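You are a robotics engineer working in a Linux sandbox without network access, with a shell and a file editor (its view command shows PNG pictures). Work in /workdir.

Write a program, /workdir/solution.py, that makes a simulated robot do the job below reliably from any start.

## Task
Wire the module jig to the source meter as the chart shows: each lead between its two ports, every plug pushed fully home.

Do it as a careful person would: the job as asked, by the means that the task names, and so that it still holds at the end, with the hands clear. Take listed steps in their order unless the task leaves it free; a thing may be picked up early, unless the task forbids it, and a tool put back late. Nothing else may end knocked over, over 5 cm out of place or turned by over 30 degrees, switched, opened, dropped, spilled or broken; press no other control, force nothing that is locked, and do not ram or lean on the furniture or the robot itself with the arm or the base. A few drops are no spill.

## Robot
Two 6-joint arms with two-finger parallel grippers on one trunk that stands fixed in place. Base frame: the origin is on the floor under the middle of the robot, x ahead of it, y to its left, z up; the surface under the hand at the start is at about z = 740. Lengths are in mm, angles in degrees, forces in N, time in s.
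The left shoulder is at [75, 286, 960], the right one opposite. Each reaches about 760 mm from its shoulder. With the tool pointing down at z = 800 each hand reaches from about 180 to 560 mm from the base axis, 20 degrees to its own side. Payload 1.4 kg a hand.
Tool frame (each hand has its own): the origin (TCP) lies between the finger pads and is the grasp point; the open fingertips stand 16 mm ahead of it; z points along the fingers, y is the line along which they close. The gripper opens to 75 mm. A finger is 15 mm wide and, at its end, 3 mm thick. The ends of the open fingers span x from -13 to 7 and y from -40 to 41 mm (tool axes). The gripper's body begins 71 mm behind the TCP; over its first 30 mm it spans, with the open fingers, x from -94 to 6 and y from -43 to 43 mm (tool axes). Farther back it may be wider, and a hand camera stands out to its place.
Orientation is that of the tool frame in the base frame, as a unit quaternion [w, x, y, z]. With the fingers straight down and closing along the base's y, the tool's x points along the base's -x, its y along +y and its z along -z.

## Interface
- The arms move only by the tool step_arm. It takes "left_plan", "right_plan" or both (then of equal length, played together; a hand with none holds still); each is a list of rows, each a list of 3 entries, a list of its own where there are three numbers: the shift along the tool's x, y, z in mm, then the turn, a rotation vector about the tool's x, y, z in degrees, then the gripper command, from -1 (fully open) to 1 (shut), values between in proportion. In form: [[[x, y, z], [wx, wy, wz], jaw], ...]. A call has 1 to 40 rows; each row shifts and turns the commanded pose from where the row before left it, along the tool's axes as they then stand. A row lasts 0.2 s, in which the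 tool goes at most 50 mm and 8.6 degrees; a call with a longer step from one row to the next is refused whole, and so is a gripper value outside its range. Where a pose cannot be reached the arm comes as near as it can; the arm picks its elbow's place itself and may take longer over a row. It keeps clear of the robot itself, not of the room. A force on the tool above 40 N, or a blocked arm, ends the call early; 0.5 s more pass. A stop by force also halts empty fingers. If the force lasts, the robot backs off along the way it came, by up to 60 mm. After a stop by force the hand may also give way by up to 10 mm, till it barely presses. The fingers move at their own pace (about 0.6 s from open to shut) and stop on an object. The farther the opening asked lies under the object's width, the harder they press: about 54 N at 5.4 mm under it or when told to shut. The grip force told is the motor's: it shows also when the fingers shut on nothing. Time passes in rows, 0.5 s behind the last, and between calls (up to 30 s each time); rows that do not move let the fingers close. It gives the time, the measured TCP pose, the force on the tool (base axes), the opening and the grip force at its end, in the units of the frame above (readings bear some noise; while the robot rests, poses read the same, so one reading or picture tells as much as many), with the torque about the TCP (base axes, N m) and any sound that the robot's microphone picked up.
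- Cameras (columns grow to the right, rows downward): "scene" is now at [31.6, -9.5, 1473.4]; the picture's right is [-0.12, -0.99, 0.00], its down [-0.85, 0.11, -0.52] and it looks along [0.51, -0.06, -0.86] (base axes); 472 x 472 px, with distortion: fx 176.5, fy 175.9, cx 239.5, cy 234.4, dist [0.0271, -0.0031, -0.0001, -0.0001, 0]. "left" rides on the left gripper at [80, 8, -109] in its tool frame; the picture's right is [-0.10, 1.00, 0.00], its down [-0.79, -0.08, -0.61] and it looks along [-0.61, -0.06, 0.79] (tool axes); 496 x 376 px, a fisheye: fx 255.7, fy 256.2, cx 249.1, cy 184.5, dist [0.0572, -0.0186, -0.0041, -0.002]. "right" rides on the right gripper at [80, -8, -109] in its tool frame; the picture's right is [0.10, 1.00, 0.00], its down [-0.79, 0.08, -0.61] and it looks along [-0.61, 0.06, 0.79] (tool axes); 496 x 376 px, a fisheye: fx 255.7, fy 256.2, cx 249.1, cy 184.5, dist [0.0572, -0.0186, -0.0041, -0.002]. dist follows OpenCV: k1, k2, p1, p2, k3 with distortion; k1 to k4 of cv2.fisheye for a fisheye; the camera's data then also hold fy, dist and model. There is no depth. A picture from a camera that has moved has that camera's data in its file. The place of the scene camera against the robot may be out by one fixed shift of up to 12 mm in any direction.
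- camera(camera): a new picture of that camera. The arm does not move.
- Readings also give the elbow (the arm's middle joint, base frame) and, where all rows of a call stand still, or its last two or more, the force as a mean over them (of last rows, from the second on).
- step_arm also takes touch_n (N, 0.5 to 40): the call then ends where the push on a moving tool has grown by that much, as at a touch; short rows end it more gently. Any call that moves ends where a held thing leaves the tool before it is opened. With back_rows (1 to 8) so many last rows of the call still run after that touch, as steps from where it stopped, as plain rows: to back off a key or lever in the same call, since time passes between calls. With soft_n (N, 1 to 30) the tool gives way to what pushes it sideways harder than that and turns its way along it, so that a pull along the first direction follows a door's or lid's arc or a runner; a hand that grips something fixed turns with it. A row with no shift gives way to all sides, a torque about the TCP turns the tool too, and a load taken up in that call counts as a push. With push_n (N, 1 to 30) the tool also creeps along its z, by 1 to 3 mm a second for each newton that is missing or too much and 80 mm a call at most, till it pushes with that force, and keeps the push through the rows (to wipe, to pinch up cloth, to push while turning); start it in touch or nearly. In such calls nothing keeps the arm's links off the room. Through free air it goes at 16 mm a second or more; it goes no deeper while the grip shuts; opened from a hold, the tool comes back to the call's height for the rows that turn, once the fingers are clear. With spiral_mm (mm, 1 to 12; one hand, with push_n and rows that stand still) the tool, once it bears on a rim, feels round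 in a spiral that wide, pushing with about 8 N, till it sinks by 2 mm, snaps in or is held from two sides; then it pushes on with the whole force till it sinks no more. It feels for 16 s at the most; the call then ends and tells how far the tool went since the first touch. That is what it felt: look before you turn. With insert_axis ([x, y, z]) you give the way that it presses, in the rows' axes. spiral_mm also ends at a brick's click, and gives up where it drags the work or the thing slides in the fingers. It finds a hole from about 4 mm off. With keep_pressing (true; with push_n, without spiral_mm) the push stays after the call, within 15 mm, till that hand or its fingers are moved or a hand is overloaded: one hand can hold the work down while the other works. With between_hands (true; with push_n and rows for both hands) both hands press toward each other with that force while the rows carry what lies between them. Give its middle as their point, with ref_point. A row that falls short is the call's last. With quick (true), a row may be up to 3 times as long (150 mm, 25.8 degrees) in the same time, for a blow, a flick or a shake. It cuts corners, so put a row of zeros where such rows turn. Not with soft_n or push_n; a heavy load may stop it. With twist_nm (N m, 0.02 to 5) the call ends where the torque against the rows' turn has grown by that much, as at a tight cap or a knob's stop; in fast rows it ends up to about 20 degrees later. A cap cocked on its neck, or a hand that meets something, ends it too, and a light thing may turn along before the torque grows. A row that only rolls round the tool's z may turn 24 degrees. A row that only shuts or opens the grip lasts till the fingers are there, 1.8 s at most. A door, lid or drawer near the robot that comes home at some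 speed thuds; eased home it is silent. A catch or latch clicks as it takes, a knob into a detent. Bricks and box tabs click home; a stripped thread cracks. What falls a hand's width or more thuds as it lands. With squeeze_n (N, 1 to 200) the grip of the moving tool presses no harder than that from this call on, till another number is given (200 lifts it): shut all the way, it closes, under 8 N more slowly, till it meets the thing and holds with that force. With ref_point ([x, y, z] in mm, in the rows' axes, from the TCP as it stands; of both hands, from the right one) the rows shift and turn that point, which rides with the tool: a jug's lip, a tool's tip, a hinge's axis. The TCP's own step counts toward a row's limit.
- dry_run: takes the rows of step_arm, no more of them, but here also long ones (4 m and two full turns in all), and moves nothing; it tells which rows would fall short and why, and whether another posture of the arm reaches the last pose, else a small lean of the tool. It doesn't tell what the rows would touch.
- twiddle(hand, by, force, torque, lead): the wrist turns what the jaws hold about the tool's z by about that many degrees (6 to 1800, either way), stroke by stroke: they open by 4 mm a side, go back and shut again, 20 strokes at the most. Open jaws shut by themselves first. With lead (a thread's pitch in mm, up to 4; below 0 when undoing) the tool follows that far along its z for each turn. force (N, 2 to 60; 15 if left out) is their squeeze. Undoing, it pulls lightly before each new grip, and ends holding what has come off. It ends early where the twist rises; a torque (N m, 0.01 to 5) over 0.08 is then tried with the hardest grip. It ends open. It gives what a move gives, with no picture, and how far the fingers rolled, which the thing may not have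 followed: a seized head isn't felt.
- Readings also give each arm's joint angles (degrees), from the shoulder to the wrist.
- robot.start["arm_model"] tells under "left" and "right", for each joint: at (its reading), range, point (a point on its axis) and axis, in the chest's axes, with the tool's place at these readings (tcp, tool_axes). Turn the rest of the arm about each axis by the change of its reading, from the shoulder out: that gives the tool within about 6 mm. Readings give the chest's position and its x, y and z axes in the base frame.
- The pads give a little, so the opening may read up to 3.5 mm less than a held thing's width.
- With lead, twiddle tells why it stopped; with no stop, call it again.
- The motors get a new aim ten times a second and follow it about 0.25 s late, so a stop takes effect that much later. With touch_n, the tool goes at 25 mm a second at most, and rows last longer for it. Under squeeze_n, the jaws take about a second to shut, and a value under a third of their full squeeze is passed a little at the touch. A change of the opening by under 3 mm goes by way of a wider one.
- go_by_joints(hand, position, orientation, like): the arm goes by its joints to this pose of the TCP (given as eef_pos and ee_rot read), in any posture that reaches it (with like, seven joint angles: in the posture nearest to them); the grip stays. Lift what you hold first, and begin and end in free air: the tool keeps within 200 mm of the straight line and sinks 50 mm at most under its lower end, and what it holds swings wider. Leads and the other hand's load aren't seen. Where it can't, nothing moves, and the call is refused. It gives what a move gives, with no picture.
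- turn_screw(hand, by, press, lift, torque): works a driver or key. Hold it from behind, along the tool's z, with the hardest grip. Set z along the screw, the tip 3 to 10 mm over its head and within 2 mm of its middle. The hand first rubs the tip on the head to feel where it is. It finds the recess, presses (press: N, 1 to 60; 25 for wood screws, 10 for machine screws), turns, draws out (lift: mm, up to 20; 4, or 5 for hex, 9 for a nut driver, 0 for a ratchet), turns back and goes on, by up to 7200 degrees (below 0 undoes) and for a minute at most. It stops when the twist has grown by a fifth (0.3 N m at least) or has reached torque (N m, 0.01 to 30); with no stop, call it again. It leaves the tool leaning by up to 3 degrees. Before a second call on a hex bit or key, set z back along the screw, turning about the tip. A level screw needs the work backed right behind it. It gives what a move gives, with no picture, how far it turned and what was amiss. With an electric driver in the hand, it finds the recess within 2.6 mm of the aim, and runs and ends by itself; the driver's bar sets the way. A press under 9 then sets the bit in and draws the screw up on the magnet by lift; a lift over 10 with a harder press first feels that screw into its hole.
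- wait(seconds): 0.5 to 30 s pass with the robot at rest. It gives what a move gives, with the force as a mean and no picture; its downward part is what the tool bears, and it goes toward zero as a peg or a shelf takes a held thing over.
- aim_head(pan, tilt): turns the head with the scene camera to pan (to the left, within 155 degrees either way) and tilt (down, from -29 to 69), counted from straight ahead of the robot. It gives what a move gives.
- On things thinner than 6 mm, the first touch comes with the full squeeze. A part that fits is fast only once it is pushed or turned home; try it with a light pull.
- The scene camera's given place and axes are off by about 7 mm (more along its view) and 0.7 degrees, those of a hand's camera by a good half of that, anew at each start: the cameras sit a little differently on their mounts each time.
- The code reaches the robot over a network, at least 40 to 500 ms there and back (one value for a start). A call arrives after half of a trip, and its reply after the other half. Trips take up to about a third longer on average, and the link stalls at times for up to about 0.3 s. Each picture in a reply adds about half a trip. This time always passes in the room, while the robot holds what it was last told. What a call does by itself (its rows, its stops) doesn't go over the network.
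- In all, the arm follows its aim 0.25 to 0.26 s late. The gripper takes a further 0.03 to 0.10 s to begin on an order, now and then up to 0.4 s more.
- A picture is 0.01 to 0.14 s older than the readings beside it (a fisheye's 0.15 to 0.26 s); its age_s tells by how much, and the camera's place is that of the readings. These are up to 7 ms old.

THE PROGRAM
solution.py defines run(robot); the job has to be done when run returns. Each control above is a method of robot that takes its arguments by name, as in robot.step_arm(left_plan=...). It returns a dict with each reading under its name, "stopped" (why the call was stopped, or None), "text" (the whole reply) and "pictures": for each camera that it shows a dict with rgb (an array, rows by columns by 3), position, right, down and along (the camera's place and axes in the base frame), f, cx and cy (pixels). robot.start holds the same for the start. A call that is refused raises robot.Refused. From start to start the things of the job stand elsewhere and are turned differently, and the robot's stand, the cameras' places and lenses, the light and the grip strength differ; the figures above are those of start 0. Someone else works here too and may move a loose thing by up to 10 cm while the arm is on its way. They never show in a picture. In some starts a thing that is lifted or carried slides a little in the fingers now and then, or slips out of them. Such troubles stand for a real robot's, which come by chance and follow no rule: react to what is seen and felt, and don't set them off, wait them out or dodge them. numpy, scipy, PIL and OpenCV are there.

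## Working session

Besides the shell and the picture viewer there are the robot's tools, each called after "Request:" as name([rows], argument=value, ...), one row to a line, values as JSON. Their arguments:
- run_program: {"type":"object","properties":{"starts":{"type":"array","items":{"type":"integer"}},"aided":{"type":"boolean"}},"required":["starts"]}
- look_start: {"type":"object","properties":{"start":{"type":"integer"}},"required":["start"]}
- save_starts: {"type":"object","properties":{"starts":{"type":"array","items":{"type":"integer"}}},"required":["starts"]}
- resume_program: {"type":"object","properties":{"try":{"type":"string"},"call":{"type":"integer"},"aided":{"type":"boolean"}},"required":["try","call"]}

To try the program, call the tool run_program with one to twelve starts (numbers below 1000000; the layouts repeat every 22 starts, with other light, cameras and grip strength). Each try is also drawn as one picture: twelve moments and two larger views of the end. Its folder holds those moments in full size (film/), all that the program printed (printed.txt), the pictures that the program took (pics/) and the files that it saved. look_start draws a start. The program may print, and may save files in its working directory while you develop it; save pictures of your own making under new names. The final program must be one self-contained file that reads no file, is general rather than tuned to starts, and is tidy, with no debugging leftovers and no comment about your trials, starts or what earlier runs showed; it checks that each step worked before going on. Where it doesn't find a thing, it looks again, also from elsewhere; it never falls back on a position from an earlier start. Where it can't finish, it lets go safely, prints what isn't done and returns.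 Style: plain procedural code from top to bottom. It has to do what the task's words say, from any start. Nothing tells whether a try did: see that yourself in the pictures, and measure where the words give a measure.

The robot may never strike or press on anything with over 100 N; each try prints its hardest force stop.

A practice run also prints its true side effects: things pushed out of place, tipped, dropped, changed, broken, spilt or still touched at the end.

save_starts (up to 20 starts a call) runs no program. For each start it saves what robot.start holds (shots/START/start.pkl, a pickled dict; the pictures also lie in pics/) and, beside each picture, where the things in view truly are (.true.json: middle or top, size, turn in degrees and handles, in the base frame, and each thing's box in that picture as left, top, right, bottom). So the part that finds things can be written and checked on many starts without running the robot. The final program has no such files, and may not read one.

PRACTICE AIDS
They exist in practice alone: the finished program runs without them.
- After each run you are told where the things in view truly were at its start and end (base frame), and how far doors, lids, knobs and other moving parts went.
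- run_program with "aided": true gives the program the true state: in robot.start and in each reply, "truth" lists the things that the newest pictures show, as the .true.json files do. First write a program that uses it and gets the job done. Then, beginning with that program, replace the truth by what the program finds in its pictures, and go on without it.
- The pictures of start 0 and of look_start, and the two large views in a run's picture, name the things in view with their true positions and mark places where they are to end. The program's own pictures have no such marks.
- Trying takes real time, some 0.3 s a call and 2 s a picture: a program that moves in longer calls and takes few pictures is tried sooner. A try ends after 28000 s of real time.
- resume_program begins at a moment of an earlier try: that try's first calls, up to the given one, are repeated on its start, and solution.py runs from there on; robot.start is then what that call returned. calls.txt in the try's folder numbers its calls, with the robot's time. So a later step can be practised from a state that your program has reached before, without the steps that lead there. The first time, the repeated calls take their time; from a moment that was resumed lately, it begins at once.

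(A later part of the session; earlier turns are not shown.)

```bash
cd /workdir && cat src/e_task.py
```

```text
from d_chart import *
# ---------------------------------------------------------------- surveying the table

BOX = np.array([(0, -112, -56), (135, 112, 27)])
BENCH_X, BENCH_Y = (-265, 60), 330          # the bench, from a box: along its x, and outward


def seated(arm, colour, depth=18.):
    """Pose of a plug whose pin is that deep in its socket."""
    return chain(arm['box'], (SOCKETS[arm['ports'][colour]] + [depth - 34, 0, 0], np.eye(3)))


def lookout(arm, variant=0):
    x, y, z, yaw, pitch = ((-200, 45, 175, 0, 10), (-130, 110, 130, -12, 2), (-130, 10, 130, 12, 2))[variant % 3]
    side = SIDE[arm['hand']]
    return chain(arm['box'], ([x, y * side, z], tool_turn(yaw * side, pitch)))


def rise(arm, height=880):
    pose = tool_pose(arm)
    return shifted(pose, UP * max(height - pose[0][2], 0))


def go_to_lookout(arm, variant=0):
    goal = lookout(arm, variant)
    if np.linalg.norm(tool_pose(arm)[0] - goal[0]) > 20:
        if tool_pose(arm)[0][2] < 840:
            move(arm, rise(arm, 850), exact=False)
        move(arm, rise(arm), goal, opening=26)


def learn_table_colour(arm):
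    go_to_lookout(arm)
    view = look(arm)
    spots = from_frame(arm['box'], grid(np.arange(-200, -40, 5), np.arange(-150, 150, 5), [TABLE_Z - SOCKET_Z]))
    arm['table'] = np.median(sample(view['rgb'], project(view, spots)).reshape(-1, 3), 0)


def boxes(arm, arms):
    """Both boxes as blocks (frame, low corner, high corner). An arm knows the other's box less exactly."""
    return [(a['box'], *(BOX + (a is not arm) * np.array([(-20, -8, 0), (20, 8, 0)]))) for a in arms]


def look_at_table(arm, arms):
    """A view in which the boxes and the plugs in them are masked."""
    view = look(arm)
    solids = [from_frame(frame, block((low[0], y, low[2]), (high[0], y + 16, high[2])))
              for frame, low, high in boxes(arm, arms) for y in range(low[1], high[1], 16)]
    solids += [from_frame(seated(a, c), PLUG_SOLIDS[0] * (1.1 if a is arm else 2.5)) for a in arms for c in a['filled']]
    solids = [s for s in solids if into_frame(view['camera'], s)[:, 2].min() > 0]
    view['open'] &= grow(cover(view, solids), 2) == 0
    return view


def survey(arms, variant):
    """Looks at the table from both hands and gives the loose plugs, each with the arm whose box it is for."""
    seen = {colour: [] for colour in COLOURS if any(colour not in arm['filled'] for arm in arms)}
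    for arm in arms:
        go_to_lookout(arm, variant)
    for arm in arms:
        rest(arm)
        view = look_at_table(arm, arms)
        x, y, side = *arm['box'][0][:2], SIDE[arm['hand']]
        for colour in seen:
            for score, place in find_plugs(view, colour, x + np.array(BENCH_X), sorted([y - 240 * side, y + BENCH_Y * side])):
                if score > .5 and bare_around(view, lying(place)) > .35:
                    seen[colour].append((score - abs(place[1] - view['camera'][0][1]) / 1500, place))
    plugs = []
    for colour in seen:
        waiting, places = [arm for arm in arms if colour not in arm['filled']], []
        for _, place in sorted(seen[colour], key=lambda s: -s[0]):
            if len(places) < len(waiting) and all(np.linalg.norm(place[:2] - p[:2]) > 70 for p in places):
                places.append(place)
        places.sort(key=lambda p: -p[1])
        if len(places) == 1:
            waiting.sort(key=lambda arm: abs(arm['box'][0][1] - places[0][1]))
        plugs += [{'colour': colour, 'arm': arm, 'place': place} for arm, place in zip(waiting, places)]
    return plugs


# ---------------------------------------------------------------- choosing a grasp

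REAR = -9.


def make_grasps():
    """Ways to take a lying plug, the best first. 'along' is where on the plug the fingertips come down.

    Only a grip at the rear keeps the fingers off the box when the plug is home; the others serve to lay it elsewhere.
    Fingers that come down askew do so at the middle, lest they squeeze the plug out, and slide back once it has turned.
    """
    grasps = []
    for yaw, pitch, roll in itertools.product(range(-30, 31, 10), (32, 26, 20, 12), range(-30, 31, 10)):
        way = {'yaw': yaw, 'pitch': pitch, 'roll': roll, 'rear': False, 'shut': 7}
        cost = abs(yaw) + 1.3 * (32 - pitch) + abs(roll) * (.7 + abs(roll) / 30 + abs(yaw) / 25)
        along, wider = REAR if abs(yaw) < 15 else 2, .25 * abs(yaw)
        grasps += [dict(way, along=along, opening=26 + wider, cost=cost, rear=True),
                   dict(way, along=along, opening=20 + wider, cost=cost + 25, rear=True),
                   dict(way, along=9, opening=21 + wider, cost=cost + 100),
                   dict(way, along=-2, opening=22 + wider, cost=cost + 120, yaw=yaw + 180)]
        if abs(yaw) < 15:
            grasps.append(dict(way, along=-24, opening=17, cost=cost + 130, shut=4.5))
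    return sorted(grasps, key=lambda grasp: grasp['cost'])


GRASPS = make_grasps()


@functools.lru_cache(None)
def gripper_points(opening):
    fingers = [np.linspace(s[:4], s[4:], 6).reshape(-1, 3) for s in finger_solids(opening)]
    sides = [np.linspace(f[1::4], f[3::4], 7).reshape(-1, 3) for f in fingers]
    body = grid(np.linspace(-94, 14, 10), [-46, 0, 46], [-110, -62]).reshape(-1, 3)
    camera = grid([62, 80, 98], [-24, -8, 8, 24], [-130, -110, -92]).reshape(-1, 3)
    return np.vstack(fingers + sides + [body, camera])


def plug_block(pose):
    return pose, (-28, -7, -7), (16, 7, 7)


def filled_block(arm, colour, tail=40):
    return seated(arm, colour), (-tail, -7, -8), (16, 7, 7)


def obstacles(arm, arms):
    """The boxes, the wall on the left and the plugs that are in place."""
    wall = arms[0]['box'], (-900, BENCH_Y - 10, -900), (900, 900, 900)
    return boxes(arm, arms) + [wall] + [filled_block(a, c) for a in arms for c in a['filled']]


def clear(pose, opening, blocks, margin):
    points = from_frame(pose, gripper_points(opening))
    for frame, low, high in blocks:
        local = into_frame(frame, points)
        if np.linalg.norm(local - np.clip(local, low, high), axis=1).min() < margin:
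            return False
    return True


def grasp_pose(place, grasp, height=0.):
    """Tool pose over a lying plug, the lower fingertip that high above the plug's underside."""
    turn = tool_turn(place[3] + grasp['yaw'], grasp['pitch'], grasp['roll'])
    half = grasp['opening'] / 2 + 1
    lowest = (block((-5, -half, 16), (5, half, 16)) @ turn[2]).min()
    position = from_frame(lying(place), [grasp['along'], 0, 0]) - turn @ (FINGERTIP - [0, 0, 1])
    return np.r_[position[:2], place[2] - 7 + height - lowest], turn


def choose_grasp(arm, place, blocks, neighbours):
    """The best grasp that the arm reaches without touching the blocks or the neighbouring plugs, or None."""
    near = [plug_block(lying(p)) for p in neighbours if np.linalg.norm(p[:2] - place[:2]) < 90]
    for grasp in GRASPS:
        pose, opening = grasp_pose(place, grasp), grasp['opening']
        if (all(clear(shifted(pose, h * UP), opening, blocks, 5 if grasp['rear'] else 2.5) for h in (0, 25, 50))
                and clear(pose, opening, near, 1) and reachable(arm, pose)):
            return grasp
    return None


# ---------------------------------------------------------------- picking up and laying down

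def in_hand(hold):
    """Pose of a held plug in the tool frame, from its place beside the fingertips and its pitch."""
    turn = tool_turn(0, hold[3]).T
    return FINGERTIP + turn @ hold[:3], turn


def measure_hold(view, colour, hold, spread):
    """How the plug now lies in the fingers. It is looked for farther from the known hold only if it is not there."""
    def pose_of(values):
        return chain(view['tool'], in_hand(values))

    wide = (8, .5, 3, 8)
    near = fit_edges([view], colour, pose_of, hold, hold, spread)
    far = fit_edges([view], colour, pose_of, fit_area(view, colour, pose_of, hold, wide), hold, wide)
    return far if match(view, colour, pose_of(far)) > max(match(view, colour, pose_of(near)) + .2, .65) else near


def hover_over(arm, arms, plug, neighbours):
    """Looks at a plug from close above. Gives its place, the grasp for it and the view; or None if it has gone."""
    colour, place = plug['colour'], plug['place']
    hover = shifted(grasp_pose(place, plug['grasp'], 62), -8 * arm['box'][1][:, 0])
    if not move(arm, rise(arm), shifted(hover, 50 * UP), hover, opening=28):
        return None
    view = look_at_table(arm, arms)
    found = refit(view, colour, place, (25, 25, 1.5, 15))
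    if match(view, colour, lying(found)) < .5:
        return None
    grasp = choose_grasp(arm, found, obstacles(arm, arms), [p + (found - place) * [1, 1, 0, 0] for p in neighbours])
    return (found, grasp, view) if grasp else None


def refit(view, colour, place, spread):
    return fit_edges([view], colour, lying, fit_area(view, colour, lying, place, spread), place, spread)


def come_down(arm, arms, colour, place, grasp, first_view):
    """Steers the open fingers down around a lying plug by sight. Gives the plug's place, or None."""
    if not move(arm, grasp_pose(place, grasp, 20), opening=grasp['opening']):
        return None
    view = look_at_table(arm, arms)
    place = refit(view, colour, place, (8, 8, .2, 5))
    place = fit_edges([first_view, view], colour, lying, place, place, (8, 8, 3, 5))
    place[2] = max(place[2], TABLE_Z + 6.5)
    place = fit_edges([view], colour, lying, place, place, (5, 5, .05, 1))
    if match(view, colour, lying(place)) < .45:
        return None
    via = [grasp_pose(place, grasp, 16)]
    for _ in range(3):
        if not move(arm, *via, grasp_pose(place, grasp, -2), speed=6):
            return None
        view = look_at_table(arm, arms)
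        place = refit(view, colour, place, (4, 4, .1, 4))
        miss = (grasp_pose(place, grasp)[0] - view['tool'][0]) @ lying(place)[1]
        if abs(miss[0]) < 5 and abs(miss[1]) < 4 and miss[2] > -7:
            break
        via = [shifted(tool_pose(arm), 4 * UP), grasp_pose(place, grasp, 3 - min(miss[2], 0))]
    return place


def cage(arm, place, grasp):
    """Closes the fingers till they all but touch the plug; higher up if a cable gets in between."""
    for height in (5, 8, None):
        grip(arm, 15.2)
        if arm['reply'][arm['hand'] + '_finger_force'] < 6:
            return True
        grip(arm, grasp['opening'])
        if height is None or not move(arm, grasp_pose(place, grasp, height)):
            return False


def pick_up(arm, arms, colour, place, grasp, first_view):
    """Grips a lying plug and lifts it. Gives how it is held, or None."""
    place = come_down(arm, arms, colour, place, grasp, first_view)
    if place is None or not cage(arm, place, grasp):
        return None
    if grasp['rear'] and grasp['along'] != REAR:
        place = refit(look_at_table(arm, arms), colour, place + [0, 0, 0, .8 * grasp['yaw']], (5, 5, .1, 8))
        slide = REAR - into_frame(lying(place), from_frame(tool_pose(arm), FINGERTIP))[0]
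        move(arm, shifted(tool_pose(arm), slide * lying(place)[1][:, 0]))
    grip(arm, grasp['shut'])
    tool = tool_pose(arm)
    if not move(arm, shifted(tool, 25 * UP), speed=12, exact=False) or not holding(arm):
        return None
    if width(arm) > 14.6:
        move(arm, tool, speed=10)
        return None
    tips = into_frame(lying(place), from_frame(tool, FINGERTIP))
    hold = np.array([-tips[0], 0, min(-tips[2], 4.3), heading(-tool[1][2, ::-2])])
    return measure_hold(look(arm), colour, hold, (5, .5, .7, 1.5)) if grasp['rear'] else hold


def holding(arm):
    return width(arm) > arm['opening'] + 1


def let_go(arm):
    grip(arm, max(width(arm) + 11, 18))
    pose = tool_pose(arm)
    move(arm, shifted(pose, 30 * UP + 8 * pose[1][:, 0]), speed=12, exact=False)


def lay_down(arm, hold, spot):
    """Sets the held plug on the table at the spot."""
    def tool_at(yaw):
        return chain(lying((*spot[:3], yaw)), invert(in_hand(hold)))

    yaw = next((a for a in np.linspace(spot[3], 0, 8) if reachable(arm, tool_at(a))), 0)
    move(arm, shifted(tool_pose(arm), -30 * arm['box'][1][:, 0]), shifted(tool_at(yaw), 35 * UP),
         shifted(tool_at(yaw), 2 * UP), speed=20)


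# ---------------------------------------------------------------- plugging in

def detail(face, valid):
    """The fine contrast of a picture of a box's face."""
    logs, weight = np.log(face.min(2) + 8), valid.astype(np.float32)
    return np.clip(blur(logs, 1) - blur(logs * weight, 6) / (blur(weight, 6) + 1e-3), -.25, .25) * weight


def socket_drift(arm, view, colour, plug):
    """How far the face, around the socket, appears from where the arm's readings put it (box frame), or None."""
    plugs = [plug] + [seated(arm, c) for c in arm['filled']]
    hidden = grow(~view['open'] | cover(view, [from_frame(p, s) for p in plugs for s in PLUG_SOLIDS]), 2)
    pixels = project(view, from_frame(arm['box'], grid([0], FACE_YS, FACE_ZS)))
    near = np.exp(-((grid(FACE_YS, FACE_ZS) - SOCKETS[arm['ports'][colour], 1:]) ** 2).sum(-1) / (2 * 45 ** 2))
    valid = sample(1 - hidden, pixels) > .9
    seen = detail(sample(view['rgb'], pixels), valid)
    known = np.pad(detail(arm['face'], np.ones_like(valid)), 20)
    weight = (near * valid).astype(np.float32)
    score = cv2.matchTemplate(known, seen * weight, cv2.TM_CCORR) / np.sqrt(
        abs(cv2.matchTemplate(known ** 2, weight, cv2.TM_CCORR)) * (seen ** 2 * weight).sum() + 1e-6)
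    cell = np.unravel_index(score.argmax(), score.shape)
    return np.r_[0, (20 - np.array(cell)) / 2] if score.max() > .35 else None


def next_probe(misses):
    """The likeliest place of the hole, given the places where the pin met the rim."""
    spots = grid([0], np.arange(-4, 4.1, .5), np.arange(-7, 7.1, .5)).reshape(-1, 3)
    chance = np.exp(-((spots[:, 1:] / [1.4, 2.4]) ** 2).sum(1) / 2)
    for miss in misses:
        chance *= 1 - .85 * np.exp(-(np.linalg.norm((spots - miss)[:, 1:], axis=1) / 1.7) ** 4)
    return spots[chance.argmax()]


def holding_well(arm, hold):
    return 12 < width(arm) < 14.6 and 0 < hold[0] < 18 and hold[2] > -9 and 10 < hold[3] < 40


def plug_in(arm, colour, hold):
    """Brings the held plug to its socket and pushes it in. Gives whether it went in; if not, it is still held."""
    axes, drift, snaps = arm['box'][1], np.zeros(3), arm['heard']['snap']

    def tool_at(depth, aside=(0, 0, 0)):
        return chain(shifted(seated(arm, colour, depth), axes @ (drift + aside)), invert(in_hand(hold)))

    def pin():
        tip = from_frame(chain(tool_pose(arm), in_hand(hold)), [34, 0, 0])
        return into_frame(arm['box'], tip) - SOCKETS[arm['ports'][colour]] - drift

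    def sight():
        view = look(arm)
        hold[:] = measure_hold(view, colour, hold, (.5, .2, .2, .5))
        found = socket_drift(arm, view, colour, chain(view['tool'], in_hand(hold)))
        drift[:] = drift if found is None else found
        return holding_well(arm, hold)

    def push(depth, forces):
        return follow(arm, [push_command(arm, tool_at(depth, aside), f * axes[:, 0]) for f in forces])

    if not move(arm, rise(arm, 850), shifted(tool_at(-45), 45 * UP), shifted(tool_at(-22), 25 * UP), tool_at(-16)):
        return False
    misses, trim = [], np.zeros(3)
    for _ in range(9):
        aside = next_probe(misses)
        if not all(sight() and move(arm, tool_at(depth, aside + trim)) for depth in (-5, 3)) or not sight():
            return False
        misses.append(pin() * [0, 1, 1])
        trim += .6 * (aside - misses[-1])
        push(6, (1, 2, 3, 3))
        push(10, (3, 5, 7, 8, 8))
        for force, least in ((18, 7), (24, 11)):
            if arm['heard']['snap'] == snaps and pin()[0] > least:
                push(18, (8, 11, 14, 16, force, force, force, force, 12, 6, 2, 0))
        if arm['heard']['snap'] > snaps or pin()[0] > 12:
            return True
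        if not move(arm, tool_at(-10)):
            return False
    return False


# ---------------------------------------------------------------- the job

def other_end(plug, plugs, arms):
    """Where the lead's other plug is, as far as is known."""
    ends = [p['place'] for p in plugs if p is not plug and p['colour'] == plug['colour']]
    ends += [seated(a, plug['colour'], -10)[0] for a in arms if a is not plug['arm']]
    return ends[0][:2]


def neighbours_of(plug, plugs):
    return [p['place'] for p in plugs if p is not plug]


def free_spot(plug, plugs, arms):
    """A place on the open table, within the lead's reach, from which the plug is easy to pick up."""
    arm, end = plug['arm'], other_end(plug, plugs, arms)
    side = SIDE[arm['hand']]
    local = grid(np.arange(-190, -100, 10), side * np.arange(-40, 200, 10), [TABLE_Z + 7 - SOCKET_Z]).reshape(-1, 3)
    spots = from_frame(arm['box'], local)
    cost = abs(np.linalg.norm(spots[:, :2] - end, axis=1) - 455) + .4 * abs(local[:, 0] + 120)
    for place in neighbours_of(plug, plugs):
        cost += 300 * ramp(np.linalg.norm(into_frame(lying(place), spots)[:, :2] / [85, 42], axis=1), 1, 0)
    return np.r_[spots[cost.argmin()], 80 * side]


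def choose_plug(plugs, arms, tries):
    """The plug to take next, or None. Its 'direct' tells whether it may go to its socket without walling in another."""
    def grasp_for(plug, extra=()):
        return choose_grasp(plug['arm'], plug['place'], obstacles(plug['arm'], arms) + list(extra), neighbours_of(plug, plugs))

    for plug in plugs:
        plug['grasp'] = grasp_for(plug)
    options = [plug for plug in plugs if plug['grasp']]
    for plug in options:
        arm, colour = plug['arm'], plug['colour']
        near = [p for p in options if p is not plug and np.linalg.norm(p['place'][:3] - seated(arm, colour)[0]) < 180]
        after = [(p['grasp'], grasp_for(p, [filled_block(arm, colour, 55)])) for p in near]
        plug['direct'] = plug['grasp']['rear'] and all(new and new['cost'] < max(old['cost'] + 5, 40) for old, new in after)
        drag = max(np.linalg.norm(other_end(plug, plugs, arms) - seated(arm, colour, -30)[0][:2]) - 440, 0)
        plug['cost'] = (2 * drag - into_frame(arm['box'], plug['place'][:3])[0] + 150 * tries[arm['hand'], colour]
                        + 100 * (not plug['direct']) + .5 * plug['grasp']['cost']
                        - 60 * any(colour in a['filled'] for a in arms))
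    return min(options, key=lambda plug: plug['cost'], default=None)


def serve(plug, plugs, arms):
    """Takes a plug to its socket or, failing that, to a better place on the table."""
    arm, colour = plug['arm'], plug['colour']
    sight = hover_over(arm, arms, plug, neighbours_of(plug, plugs))
    if sight is None:
        return
    hold = pick_up(arm, arms, colour, *sight)
    if hold is not None:
        if plug['direct'] and sight[1]['rear'] and holding_well(arm, hold) and plug_in(arm, colour, hold):
            arm['filled'].append(colour)
        elif holding(arm):
            lay_down(arm, hold, free_spot(plug, plugs, arms))
    let_go(arm)


def run(robot):
    arms = left, right = [new_arm(robot, hand) for hand in HANDS]
    for arm in arms:
        move(arm, (np.array([280, 290 * SIDE[arm['hand']], 990]), tool_turn(0, 10)), exact=False)
    for arm in arms:
        if not (calibrate_camera(arm) and calibrate_arm(arm)):
            print('Not done: calibration')
            return
        learn_table_colour(arm)
    left['ports'], right['ports'] = read_meter(left), read_chart(left, right)
    if right['ports'] is None:
        print('Not done: chart')
        return
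    tries, variant = collections.Counter(), 0
    for turn in range(ROUNDS):
        if all(len(arm['filled']) == 5 for arm in arms) or variant > 3:
            break
        plugs = survey(arms, variant)
        plug = choose_plug(plugs, arms, tries)
        variant = 0 if plug else variant + 1
        if plug:
            tries[plug['arm']['hand'], plug['colour']] += 1 if plug['direct'] else .2
            serve(plug, plugs, arms)
    for arm in arms:
        go_to_lookout(arm)
    for arm in arms:
        renew_command(arm)
        for y in (40, -40):
            move(arm, chain(arm['box'], ([-35, y, 75], tool_turn(0, 12))))
            look(arm)
        go_to_lookout(arm)
    robot.camera(camera='scene')
    print('filled', [arm['filled'] for arm in arms])

ROUNDS = 20
```

```bash
cd /workdir && cat trace_tail.py build.py ed.py tr.sh lg.py t15.py
```

```text
import pickle as _pk, re as _re, traceback as _tb
np.set_printoptions(precision=1,suppress=True,linewidth=220)
_L={'calls':[],'n':0,'truth':None,'views':[],'d':0,'ev':[],'t':0}
def _s(x):
    if isinstance(x,np.ndarray): return '['+' '.join('%.1f'%v for v in x.ravel())+']' if x.size<12 else '..'
    if isinstance(x,(float,np.floating)): return '%.2f'%x
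    if isinstance(x,dict): return x['hand'][0].upper() if 'hand' in x else '#%s'%x.get('n') if 'rgb' in x else '{'+' '.join(_s(v) for v in x.values())+'}'
    if isinstance(x,(list,tuple)): return '('+' '.join(_s(v) for v in x)+')'
    return '' if callable(x) else str(x)
_F=[]
def _p(*a): _F.append('%d '%_L['n']+' '*_L['d']+' '.join(_s(x) for x in a))
def _true(colour,near):
    T=_L['truth'] or []; P=[t for t in T if t['name']==colour+' plug']; K=[t['corners'] for t in T if t['name']==colour+' lead']
    if not P: return None
    t=min(P,key=lambda t:np.linalg.norm(np.array(t['centre'])-near[:3])); c=np.array(t['centre'],float); y=0
    if K: K=np.array(K[0]); y=heading(c-K[np.argmin(abs(np.linalg.norm((K-c)[:,:2],axis=1)-31))])
    return np.r_[c,y,t['tilt']]
class _R:
    def __init__(s,r): s.r=r; s.start=r.start; s.Refused=r.Refused
    def __getattr__(s,name):
        def f(**k):
            o=getattr(s.r,name)(**k); _L['n']+=1; _L['t']=o.get('time',_L['t'])
            if name=='camera': _L['truth']=o.get('truth')
            _L['calls'].append((name,k,dict(o,pictures={c:{a:b for a,b in p.items() if a!='rgb'} for c,p in o['pictures'].items()})))
            x=[l for l in o['text'].split('\n') if _re.search('heard|leant|short|slid|slip',l)]
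            if name!='camera' and (o['stopped'] or x): _p('!!',str(o['stopped'])[:160],str(x)[:160])
            return o
        return f
def _wrap(name,post=None,pre=False):
    if name not in globals(): return
    f=globals()[name]
    def g(*a,**k):
        if pre: _p(name,*[x for x in a if not isinstance(x,list)],'t=%d'%_L['t'])
        _L['d']+=pre; o=f(*a,**k); _L['d']-=pre
        if post: post(o,*a)
        else: _p(name,'->',o)
        return o
    globals()[name]=g
def _look(v,arm):
    v['n']=_L['n']; _L['views'].append({k:x for k,x in v.items() if k not in COLOURS+('rgb','open','logs','bare')}|{'hand':arm['hand'],'table':arm.get('table'),'truth':_L['truth']})
    _L.setdefault('arms',{})[arm['hand']]={k:x for k,x in arm.items() if k not in('robot','overview','reply')}
def _edges(o,views,colour,pose_of,*a):
    if _L['d'] and _tb.extract_stack()[-3].name!='measure_hold':
        P=pose_of(o); _L['ev'].append((views[-1]['n'],colour,P)); t=_true(colour,P[0])
        _p('fit',len(views),o,match(views[-1],colour,P),*([] if t is None else ['err',(P[0]-t[:3])@euler(heading(P[1][:,0])),'tilt',int(t[4])]),'tipz',from_frame(views[-1]['tool'],[5,0,16])[2])
def _follow(o,arm,cmds,*a):
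    _L.setdefault('fo',[]).append((_L['n'],arm['hand'],[f.name for f in _tb.extract_stack()[-5:-2]],np.array(cmds),arm['joints'],o))
    if _L.get('in'): _p('  tool',into_frame(arm['box'],tool_pose(arm)[0]),np.degrees(rotvec(tool_pose(arm)[1]@tool_turn(0,32).T)),width(arm),np.array(arm['reply'][arm['hand']+'_force']))
_wrap('look',_look); _wrap('fit_edges',_edges); _wrap('socket_drift')
_wrap('grip',lambda o,arm,w:_p('grip',w,width(arm),arm['reply'][arm['hand']+'_finger_force']))
_wrap('calibrate_camera',lambda o,arm:_p('cam',o,arm['mount'][0]))
_wrap('fit_arm_and_box',lambda o,arm,v:_p('cal',len(v),np.degrees(arm['offsets']),arm['box'][0],heading(arm['box'][1][:,0]),np.array([np.linalg.norm(project(posed(arm,w),from_frame(arm['box'],SOCKETS))-w['row'],axis=1).max() for w in v])) if len(v)>5 else 0)
_wrap('survey',lambda o,*a:_p('survey',*['%s-%s%s'%(p['arm']['hand'][0],p['colour'][:3],str(p['place'][[0,1,3]].round().astype(int).tolist()).replace(' ','')) for p in o]))
_wrap('follow',_follow)
for _n in ('hover_over','pick_up','plug_in','lay_down','push_home'): _wrap(_n,pre=True)
_wrap('read_chart'); _wrap('next_probe',lambda o,m:(_p('probe',o,m[-1:]),_L.__setitem__('np',len(m)+1))); _wrap('measure_hold',lambda o,v,c,*a:(_L['ev'].append((v['n'],c,chain(v['tool'],in_hand(o)))),_p('hold',o,match(v,c,_L['ev'][-1][2]),_true(c,_L['ev'][-1][2][0])))); _wrap('renew_command',lambda o,arm:_p('renew',arm['reply']['text'][:200],arm['command'][0])); _wrap('read_meter'); _wrap('digit_scores',lambda o,*a:_p('digits',None if o is None else (o.argmax(1),100*o.max(1))))
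def _sum(o,plug,plugs,arms):
    a=plug['arm']; _L['sum'].append('%s%s%s%d@%d'%(a['hand'][0].upper(),plug['colour'][:3],('+' if a['heard']['snap']>_L['sn'].get(a['hand'],0) else '?') if plug['colour'] in a['filled'] else '-' if plug['direct'] else '~',_L.pop('np',0),_L['n'])); _L['sn'][a['hand']]=a['heard']['snap']
_L['sum']=[]; _L['sn']={}; _wrap('serve',_sum)
def _final():
    T=_L['truth']
    if not T: return ''
    return ' '.join('%s(%d,%d,%d)'%(t['name'][:3],*t['centre']) for t in T if t['name'].endswith('plug') and not (abs(t['centre'][2]-796)<2 and min(abs(t['centre'][0]-x) for x in (475,525))<1.1))
_pi=plug_in
def plug_in(*a):
    _L['in']=_L.get('verbose',1); o=_pi(*a); _L['in']=0; return o
_run=run
def run(robot):
    try: _run(_R(robot))
    except Exception: print(_tb.format_exc())
    _pk.dump(dict(_L,start=robot.start),open('log.pkl','wb')); open('trace.txt','w').write('\n'.join(_F)+'\n'); print(' '.join(_L['sum']),'t=%d'%_L['t'],'OUT:',_final())
import glob,sys,re
parts=[open(f).read() for f in sorted(glob.glob('/workdir/src/[a-z]_*.py'))]
src=parts[0].rstrip('\n')+''.join('\n\n\n'+p.split('\n',1)[1].rstrip('\n') for p in parts[1:])+'\n'
open('/workdir/prog.py','w').write(src)
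open('/workdir/solution.py','w').write(src if 'final' in sys.argv else src+'\n\n'+open('/workdir/trace_tail.py').read()+'\n'+'\n'.join(a for a in sys.argv[1:])+'\n')
def sub(f,a,b,n=1):
    f='/workdir/src/'+f; s=open(f).read(); assert a in s,(f,a); open(f,'w').write(s.replace(a,b,n))
def func(f,name,text):
    """replace top-level function by text ('' removes)"""
    import re
    f='/workdir/src/'+f; s=open(f).read(); m=re.search(r'^def %s\(.*?(?=\n\n\n|\n*\Z)'%name,s,re.S|re.M); assert m,name
    s=s[:m.start()]+text.strip('\n')+s[m.end():]; open(f,'w').write(re.sub(r'\n{4,}','\n\n\n',s))
#!/bin/bash
# tr.sh RUN from to
awk -v a=$2 -v b=$3 '$1>=a && $1<=b' runs/$1/trace.txt | cut -c1-${4:-140} | sed 's/  */ /g'
import pickle,glob,sys
from prog import *
from tools import sheet
np.set_printoptions(precision=1,suppress=True,linewidth=220)
def log(run):
    L=pickle.load(open(f'runs/{run}/log.pkl','rb')); F=sorted([f for f in glob.glob(f'runs/{run}/pics/*.png') if '/000_' not in f and 'scene' not in f],key=lambda f:int(f.split('/')[-1].split('_')[0]))
    for v,f in zip(L['views'],F[-len(L['views']):]): v['file']=f
    L['V']={v['n']:v for v in L['views']}
    return L
def full(v):
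    v=dict(v,rgb=cv2.imread(v['file'])[:,:,::-1].copy()); v['open']=open_pixels(v)
    if v['table'] is not None: v.update(colour_maps(v,v['table']))
    return v
def outline(im,v,plug,col=(255,0,255),k=1):
    for s in PLUG_SOLIDS:
        cv2.polylines(im,[cv2.convexHull(np.round(((project(v,from_frame(plug,s))+.5)*k-.5)*16).astype(np.int32))],True,col,1,cv2.LINE_AA,4)
def crop(v,plugs=(),k=2,box=(150,270,190,310)):
    im=cv2.resize(v['rgb'],None,fx=k,fy=k,interpolation=cv2.INTER_CUBIC)
    for P,c in zip(plugs,[(255,0,255),(0,255,255)]*9): outline(im,v,P,c,k=k)
    return im[::-1,::-1][int(box[0]*k):int(box[1]*k),int(box[2]*k):int(box[3]*k)]
def hand_crop(v,P=(),k=3):
    c=project(v,from_frame(v['tool'],FINGERTIP)); r,q=int(375-c[1]),int(495-c[0])
    return crop(v,P,k,(r-50,r+25,q-22,q+22))
def true_plug(L,v,near):
    P=[t for t in v['truth'] or [] if t['name'].endswith('plug')]
    b=L['arms'][v['hand']]['box'][0]; s=SIDE[v['hand']]
    sh=b-[min((491,541),key=lambda x:abs(x-b[0]-8)),min(np.array([-67,-17,33])+170*s,key=lambda y:abs(y-b[1])),b[2]]
    t=min(P,key=lambda t:np.linalg.norm(t['centre']+sh-near)); return t['name'].split()[0],t['centre']+sh,t['tilt']
if __name__=='__main__':
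    L=log(sys.argv[1]); mode=sys.argv[2]; ims=[]; ns=[min(L['V'],key=lambda m:abs(m-int(n))) for n in sys.argv[3:]]
    for n in ns:
        v=full(L['V'][n]); P=[e[2] for e in L['ev'] if e[0]==n][-1:]
        ims.append(crop(v,P,2.5) if mode=='c' else crop(v,P,1,(100,376,0,496)))
    sheet(ims,cols=5 if mode=='c' else 3,labels=ns)
import sys,re,numpy as np
# per probe: true pin tip offset at contact
for run in sys.argv[1:]:
    T=open(f'runs/{run}/trace.txt').read().split('\n'); out=None
    for l in T:
        if re.search(r'plug_in [LR]',l): out=run[9:]+' '+' '.join(l.split()[0:1]+l.split()[2:-1]); k=0; P=[]
        elif ' probe ' in l: k=0
        elif ' hold ' in l and out:
            k+=1
            if k==3:
                v=[float(x) for x in re.findall(r'-?\d+\.\d+',l)]; x,y,z,yaw,tilt=v[-5:]
                P.append('(%d,%d,%d)'%((x+34-491+25)%50-25,(y-3+5)%10-5,z-796))
        elif 'plug_in ->' in l:
            if len(P)>1: print(out,''.join(P),'tilt',tilt,l.split()[-1])
            out=None
```

```bash
cd /workdir && ls runs | tail -8; ./tr.sh 016_start3 170 202; python lg.py 016_start3 f 183 186 188 190 192 202; cat tools.py
```

```text
015_start0
015_start1
015_start10
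015_start3
016_start0
016_start1
016_start19
016_start3
175 survey l-red[352,165,94] r-red[375,-357,272] l-yel[279,243,90] r-yel[277,-280,270] r-blu[383,-140,262] r-gre[334,-115,247]
175 hover_over R {blue R [383.4 -139.8 747.0 262.4] {20 26 0 True 7 2 31.00 27.80} True 58.64} t=324
177 fit 1 [382.3 -137.5 747.5 262.3] 0.88 err [2.2 -4.4 0.5] tilt 90 tipz 800.31
177 hover_over -> ([382.3 -137.5 747.5 262.3] {30 32 0 True 7 2 33.50 30.00} #177)
177 pick_up R blue [382.3 -137.5 747.5 262.3] {30 32 0 True 7 2 33.50 30.00} #177 t=333
179 fit 1 [383.4 -137.8 747.5 261.8] 0.76 err [2.3 -3.3 0.5] tilt 90 tipz 756.95
179 fit 2 [382.0 -136.0 749.0 262.3] 0.74 err [0.6 -4.9 2.0] tilt 90 tipz 756.95
179 fit 1 [382.3 -135.8 748.9 262.3] 0.74 err [0.4 -4.7 1.9] tilt 90 tipz 756.95
181 fit 1 [382.7 -135.4 748.9 262.7] 0.87 err [-0.0 -4.4 1.9] tilt 90 tipz 742.15
182 grip 15.20 16.60 6.90
183 grip 33.50 33.10 0.10
185 grip 15.20 15.40 1.50
186 fit 1 [388.3 -150.3 748.9 285.0] 0.72 err [-1.2 -5.6 1.9] tilt 91 tipz 746.93
188 grip 7 13.30 52.60
190 hold [13.7 0.1 0.1 32.9] 0.78 [397.0 -151.0 770.0 -69.2 90.0]
190 pick_up -> [13.7 0.1 0.1 32.9]
190 plug_in R blue [13.7 0.1 0.1 32.9] t=350
191 tool [-67.7 -2.9 18.1] [7.5 -2.3 3.4] 13.30 [0.3 8.5 1.8]
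191 probe [0.0 0.0 0.0] ()
192 hold [13.7 0.1 0.2 32.7] 0.44 [446.0 -185.0 802.0 1.8 92.0]
192 socket_drift -> [0.0 -3.0 0.0]
193 tool [-56.3 -3.6 18.5] [7.5 -2.1 3.5] 13.30 [-4.5 7.2 1.0]
194 hold [13.7 0.1 0.2 32.5] 0.39 [457.0 -185.0 802.0 3.7 92.0]
194 socket_drift -> [0.0 -3.5 0.0]
195 tool [-55.6 -4.4 15.7] [7.3 -0.3 3.7] 13.30 [-3.3 8.0 0.1]
196 hold [13.7 0.1 0.2 32.4] 0.45 [457.0 -186.0 798.0 1.8 90.0]
196 socket_drift -> [0.0 -3.5 0.5]
197 tool [-54.2 -5.3 16.3] [7.2 0.2 3.6] 13.30 [-9.1 6.3 0.6]
198 tool [-44.2 -6.0 15.2] [6.9 -0.9 3.1] 13.30 [-7.7 5.8 -4.2]
199 !! None ['heard: snap']
199 tool [-38.0 -5.6 13.7] [6.9 -0.9 3.0] 13.30 [-1.7 7.3 0.0]
199 plug_in -> True
200 grip 24.30 24.40 0.20
import cv2, numpy as np, json, glob, sys, os
def load(f):
    j = json.load(open(f.replace('.png', '.json')))
    for k in ['position','right','down','along','dist']: j[k] = np.array(j[k], float)
    j['rgb'] = cv2.imread(f)[:, :, ::-1].copy()
    return j
def sheet(ims, out='tmp/a.png', cols=3, scale=1.0, labels=None):
    L = []
    for i, im in enumerate(ims):
        lab = labels[i] if labels else ''
        if isinstance(im, str):
            lab = lab or os.path.basename(im)[:-4]
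            a = cv2.imread(im)
            if 'scene' not in im and 'film' not in im: a = a[::-1, ::-1]
        else: a = im[:, :, ::-1] if im.ndim == 3 else cv2.cvtColor(im, cv2.COLOR_GRAY2BGR)
        a = cv2.resize(np.ascontiguousarray(a), None, fx=scale, fy=scale, interpolation=cv2.INTER_CUBIC)
        cv2.putText(a, str(lab), (3, 14), 0, .5, (0, 0, 0), 3); cv2.putText(a, str(lab), (3, 14), 0, .5, (0, 255, 255), 1)
        L.append(a)
    h = max(a.shape[0] for a in L); w = max(a.shape[1] for a in L)
    rows = (len(L) + cols - 1) // cols
    S = np.zeros((rows * h, min(cols,len(L)) * w, 3), np.uint8)
    for i, a in enumerate(L): S[i // cols * h:i // cols * h + a.shape[0], i % cols * w:i % cols * w + a.shape[1]] = a
    cv2.imwrite(out, S)
if __name__ == '__main__':
    sheet(sys.argv[3:], cols=int(sys.argv[1]), scale=float(sys.argv[2]))
```

View /workdir/tmp/a.png

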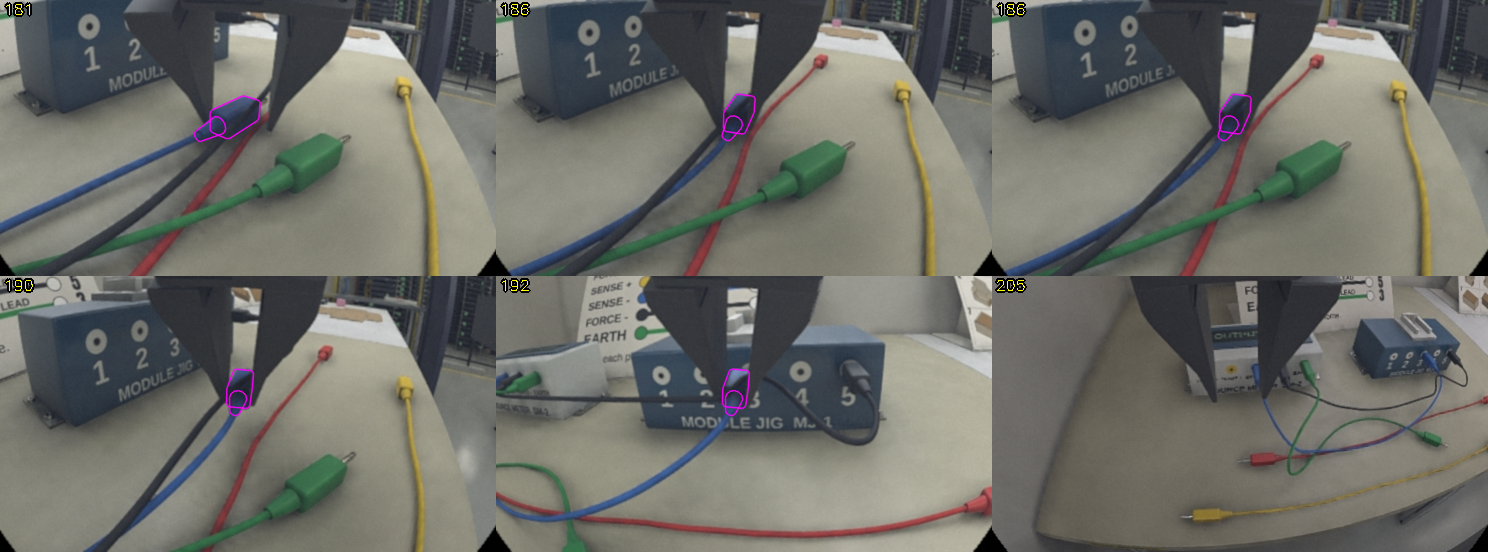

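```bash
cd /workdir && cat > t16.py <<'E'
import sys,re,numpy as np
# per plug_in: hold at pick-up, true tilt over time
for run in sys.argv[1:]:
    T=open(f'runs/{run}/trace.txt').read().split('\n'); out=None; last=None
    for l in T:
        if ' hold ' in l:
            v=[float(x) for x in re.findall(r'-?\d+\.\d+',l)]; last=v
            if out: P.append(int(v[-1]))
        if re.search(r'plug_in [LR]',l): out=run[:3]+'_'+run[9:]+' '+' '.join(l.split()[0:1]+l.split()[2:-1])+' t0=%d'%last[-1]; P=[]
        elif 'plug_in ->' in l:
            print(out,P[:3],P[3::3],l.split()[-1]); out=None
E
python t16.py 015_start{0,1,3,10} 016_start{0,1,3,19}
```

```text
015_0 58 L green [10.1 -0.1 2.5 31.6] t0=90 [89, 90, 91] [90, 90, 90, 89, 90] True
015_0 116 R green [10.0 -0.1 -2.6 31.4] t0=93 [92, 92, 91] [92] True
015_0 148 L blue [12.7 -0.0 1.6 29.6] t0=92 [90, 90, 90] [90, 90, 89, 89, 89, 88, 89, 88, 89] False
015_0 243 R red [9.2 0.2 3.7 30.2] t0=92 [90, 90, 90] [] True
015_0 269 R blue [10.5 -0.0 0.1 32.3] t0=90 [90, 90] [] True
015_0 293 L blue [12.0 -0.7 3.6 25.0] t0=90 [90, 90, 90] [90, 90, 90, 89, 89, 90, 89, 89, 89] False
015_0 389 L red [2.5 -0.6 0.4 32.1] t0=96 [96, 96, 96] [96, 96, 96, 95, 96, 96, 96, 95] False
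015_0 483 L yellow [10.5 -0.4 3.2 31.5] t0=89 [90, 89, 89] [90, 90, 89, 89, 77, 77, 77, 77, 77] False
015_0 579 R yellow [8.5 -0.1 3.6 32.1] t0=90 [90, 90] [] True
015_0 603 L red [13.3 -0.4 3.3 29.7] t0=92 [90, 90, 90] [90, 90, 90, 90, 90] True
015_0 664 L black [10.2 -0.3 3.6 25.4] t0=90 [90, 89, 89] [89, 89, 89, 89, 89, 89, 89, 89] False
015_0 750 R black [7.9 0.1 4.1 32.6] t0=90 [91, 90] [] True
015_0 774 L black [8.2 0.1 1.9 32.8] t0=93 [94, 93, 93] [93, 93, 93, 93, 93, 93, 93, 93] False
015_0 851 L yellow [11.7 -0.5 3.3 31.3] t0=90 [90, 90, 90] [90, 90, 90, 89] True
015_0 906 L blue [9.9 -0.3 0.4 31.8] t0=90 [90, 90, 90] [90, 89, 90, 89, 89, 89, 89, 89] False
015_0 996 L black [5.7 -0.6 4.0 18.9] t0=90 [90, 90, 90] [90, 89, 89, 89, 89, 89, 90, 89, 89] False
015_1 60 R red [10.5 -0.0 2.9 31.3] t0=89 [89, 88, 88] [88, 88, 87, 87, 88] True
015_1 139 L blue [10.2 0.0 4.1 30.4] t0=92 [90, 90, 90] [90] True
015_1 167 R blue [13.7 -0.2 5.4 20.7] t0=86 [88, 88, 87] [88, 87, 88, 88, 88] True
015_1 232 L green [8.1 -0.1 3.9 31.4] t0=90 [90, 90, 89] [90] True
015_1 261 R green [5.8 0.3 3.2 26.2] t0=90 [91, 91, 91] [92, 90, 91, 91, 91, 91, 90, 92] False
015_1 348 R black [9.5 0.1 2.9 31.5] t0=90 [90, 91] [] True
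015_1 372 L black [12.5 -0.3 -1.6 31.4] t0=92 [91, 91] [] True
015_1 396 L red [9.4 -0.4 4.0 31.3] t0=91 [90, 90, 90] [90] True
015_1 424 R green [11.0 -0.1 1.9 30.4] t0=90 [89, 90, 89] [89, 88, 88, 87, 87, 87, 87, 86, 86] False
015_1 520 R yellow [8.8 0.2 4.7 18.3] t0=91 [90, 90, 90] [90, 90, 90, 89, 90, 90, 90, 88, 89] False
015_1 620 L yellow [10.0 -0.1 4.5 31.3] t0=90 [89, 89, 89] [89] True
015_1 651 R yellow [13.6 0.4 1.1 30.8] t0=92 [91, 91, 92] [92, 91, 90, 90, 90, 90, 90, 89, 89] False
015_1 751 R green [10.1 0.3 2.5 31.1] t0=90 [91, 90, 91] [90, 89, 89, 87, 88, 88] True
015_1 824 R yellow [8.6 -0.2 2.2 30.0] t0=91 [90, 90, 90] [90, 89, 88, 87, 88, 88, 88, 87, 89] False
015_1 920 R yellow [9.9 -0.4 -0.1 31.1] t0=92 [92, 92, 92] [91, 91, 91, 90, 90, 90, 91, 89, 91] False
015_3 58 L green [9.1 -0.6 3.5 29.4] t0=92 [89, 90, 89] [89] True
015_3 92 L black [10.0 0.1 3.0 29.4] t0=92 [89, 89, 89] [89, 89, 88] True
015_3 138 R black [11.6 0.3 2.4 33.0] t0=90 [90, 91] [] True
015_3 162 L blue [9.7 -0.3 3.3 31.3] t0=90 [89, 89, 89] [89] True
015_3 209 R red [9.2 0.3 2.9 32.0] t0=90 [90, 91] [] True
015_3 279 R yellow [8.9 0.2 3.6 25.7] t0=90 [90, 90, 89] [90] True
015_3 311 L yellow [9.3 -0.4 2.0 34.3] t0=90 [91, 91, 91] [] True
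015_3 345 R blue [9.4 0.2 -5.1 31.5] t0=91 [90, 90, 89] [90] True
015_3 392 R green [10.6 -0.1 3.0 31.9] t0=90 [90, 90, 91] [90] True
015_10 58 L blue [9.7 -0.4 3.9 18.2] t0=91 [90, 90, 90] [89, 89, 89, 88, 89, 89, 89, 88] False
015_10 151 L green [6.8 -0.4 2.9 30.5] t0=90 [90, 90, 90] [90, 89, 89, 89, 89, 89, 89] True
015_10 253 R red [9.2 0.2 4.5 30.5] t0=92 [90, 91, 90] [90] True
015_10 283 L red [5.5 0.3 4.3 11.9] t0=90 [91, 91, 91] [92] True
015_10 311 R black [8.0 -0.3 4.3 31.5] t0=90 [90, 90] [] True
015_10 335 R green [9.8 -0.2 4.1 31.0] t0=90 [89, 90, 89] [] True
015_10 363 L black [6.1 -0.3 2.1 25.9] t0=91 [92, 92, 92] [92, 93, 92, 92, 92, 92, 92] True
015_10 447 L yellow [6.9 0.2 3.2 23.4] t0=90 [90, 90, 89] [89, 89, 89, 88, 88, 88, 88, 88, 88] False
015_10 543 R yellow [9.0 -0.3 3.9 31.0] t0=90 [89, 89] [] True
015_10 571 L yellow [11.4 0.0 2.8 30.8] t0=90 [89, 89, 89] [89, 89, 88, 88, 89] True
015_10 633 R blue [13.0 0.0 -2.5 20.1] t0=88 [75, 75, 75] [75, 75, 75, 75, 75, 75, 75] False
015_10 730 R blue [8.5 -0.5 4.2 31.9] t0=89 [89, 90, 89] [89] True
015_10 759 L blue [9.9 0.3 3.8 24.1] t0=91 [90, 90, 89] [90, 89, 90, 89] True
016_0 59 L green [8.4 -0.1 4.1 31.8] t0=90 [90, 90, 90] [] True
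016_0 88 R green [4.8 -0.0 -2.7 31.3] t0=90 [89, 89, 89] [] True
016_0 115 L blue [11.9 -0.5 1.4 30.8] t0=91 [90, 90, 90] [] True
016_0 142 R blue [12.2 -0.0 2.0 30.7] t0=91 [90, 89, 89] [] True
016_0 169 R red [10.5 0.1 3.5 31.0] t0=90 [89, 89, 88] [88] True
016_0 204 L yellow [9.4 -0.6 3.4 31.0] t0=90 [90, 90, 90] [82, 83, 88] True
016_0 259 R yellow [5.3 -0.2 3.8 30.9] t0=91 [89, 89, 88] [88] True
016_0 331 R black [9.3 -0.5 3.7 31.9] t0=90 [89, 90, 89] [89] True
016_0 384 L black [5.0 -0.0 3.4 33.0] t0=90 [90, 91, 90] [90, 90] True
016_1 61 L blue [9.9 -0.1 3.4 31.7] t0=90 [90, 90, 90] [] True
016_1 90 R blue [13.5 0.2 4.4 30.5] t0=90 [89, 89, 89] [] True
016_1 125 L black [10.8 0.1 -3.8 31.7] t0=91 [90, 90, 89] [90, 90] True
016_1 168 R red [9.3 0.1 3.1 30.9] t0=90 [90, 90, 90] [] True
016_1 195 R black [13.1 -0.2 2.9 31.2] t0=90 [89, 90, 90] [] True
016_1 224 L red [9.0 -0.0 3.9 26.9] t0=96 [96, 96, 96] [92, 79, 79, 79, 79, 79, 80, 80] False
016_1 319 L green [8.3 0.1 3.4 31.8] t0=90 [89, 89, 89] [89, 89] True
016_1 362 R green [11.2 0.0 2.8 31.4] t0=90 [90, 90, 90] [] True
016_1 389 L red [7.8 -0.1 3.6 31.3] t0=90 [89, 89, 89] [89, 89] True
016_1 434 R yellow [7.4 0.2 2.4 30.7] t0=91 [90, 90, 90] [] True
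016_1 463 L yellow [5.8 -0.1 4.0 32.0] t0=90 [89, 89, 89] [89, 89] True
016_3 59 L green [10.7 -0.4 3.7 31.3] t0=90 [89, 89, 89] [] True
016_3 86 L black [8.6 -0.2 3.3 30.8] t0=90 [89, 89, 89] [] True
016_3 115 R black [7.9 0.1 -0.6 31.4] t0=91 [89, 90, 90] [] True
016_3 142 L blue [10.1 -0.1 3.7 30.7] t0=90 [89, 89, 89] [89, 89] True
016_3 190 R blue [13.7 0.1 0.1 32.9] t0=90 [92, 92, 90] [] True
016_3 217 R red [10.7 0.2 2.9 31.7] t0=90 [90, 90, 90] [] True
016_3 246 L red [2.2 -0.6 3.2 25.1] t0=90 [88, 88, 88] [88] True
016_3 283 R green [5.7 0.1 1.7 32.8] t0=90 [89, 87, 86] [88, 88, 87, 88, 88, 90, 90, 90] False
016_3 375 R green [11.6 -0.1 2.5 31.6] t0=90 [90, 89, 87] [89, 92, 86, 89, 99, 98, 98, 99] False
016_3 467 R yellow [11.4 0.0 2.4 25.9] t0=90 [90, 90, 89] [] True
016_3 496 L yellow [12.2 -0.4 4.6 25.6] t0=90 [89, 89, 88] [89] True
016_3 531 R green [13.4 0.1 1.5 31.4] t0=90 [89, 88, 86] [89, 95, 86, 91, 94, 101, 101, 101] False
016_3 623 R green [12.5 0.1 -0.1 31.4] t0=90 [90, 88, 86] [89, 89, 89, 89, 90, 97, 97, 97] False
016_3 715 R green [12.7 0.2 0.6 31.5] t0=90 [90, 89, 87] [90, 93, 95, 96, 96, 96, 96, 96] False
016_3 811 R green [17.6 0.3 -2.2 30.8] t0=90 [89, 87, 86] [88, 88, 88, 88, 92, 100, 100, 100] False
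016_19 65 R green [12.8 0.1 2.6 32.4] t0=95 [95, 95, 94] [94] True
016_19 124 R black [11.2 -0.5 3.7 31.7] t0=90 [90, 90, 88] [90, 89] True
016_19 169 L black [6.9 -0.3 -2.0 30.8] t0=91 [89, 89, 89] [] True
016_19 217 R blue [11.2 0.1 2.9 32.1] t0=90 [90, 90, 89] [] True
016_19 248 R yellow [3.5 0.3 -1.2 32.6] t0=89 [89, 88, 87] [] True
016_19 277 R red [8.7 -0.2 4.3 19.7] t0=90 [89, 89, 89] [] True
016_19 304 L yellow [7.6 -0.1 4.2 30.6] t0=90 [89, 89, 88] [89] True
016_19 341 L red [4.7 -0.3 -1.1 25.8] t0=103 [103, 103, 103] [102, 102, 102, 102, 102, 102, 102, 102] False
016_19 457 L red [9.1 -0.4 1.1 32.5] t0=89 [88, 88, 88] [] True
016_19 484 L blue [16.6 -0.5 3.3 19.4] t0=89 [83, 83, 81] [82, 82, 82, 82, 82, 82, 82, 82] False
016_19 576 L green [11.4 0.0 0.7 31.1] t0=102 [99, 100, 99] [98, 98, 98, 98, 98, 98, 98, 98] False
016_19 668 L blue [9.0 0.2 1.9 33.0] t0=87 [87, 87, 87] [87] True
016_19 705 L green [10.7 -0.4 -6.3 26.3] t0=85 [86, 86, 86] [86, 86, 85, 86, 85] True
```

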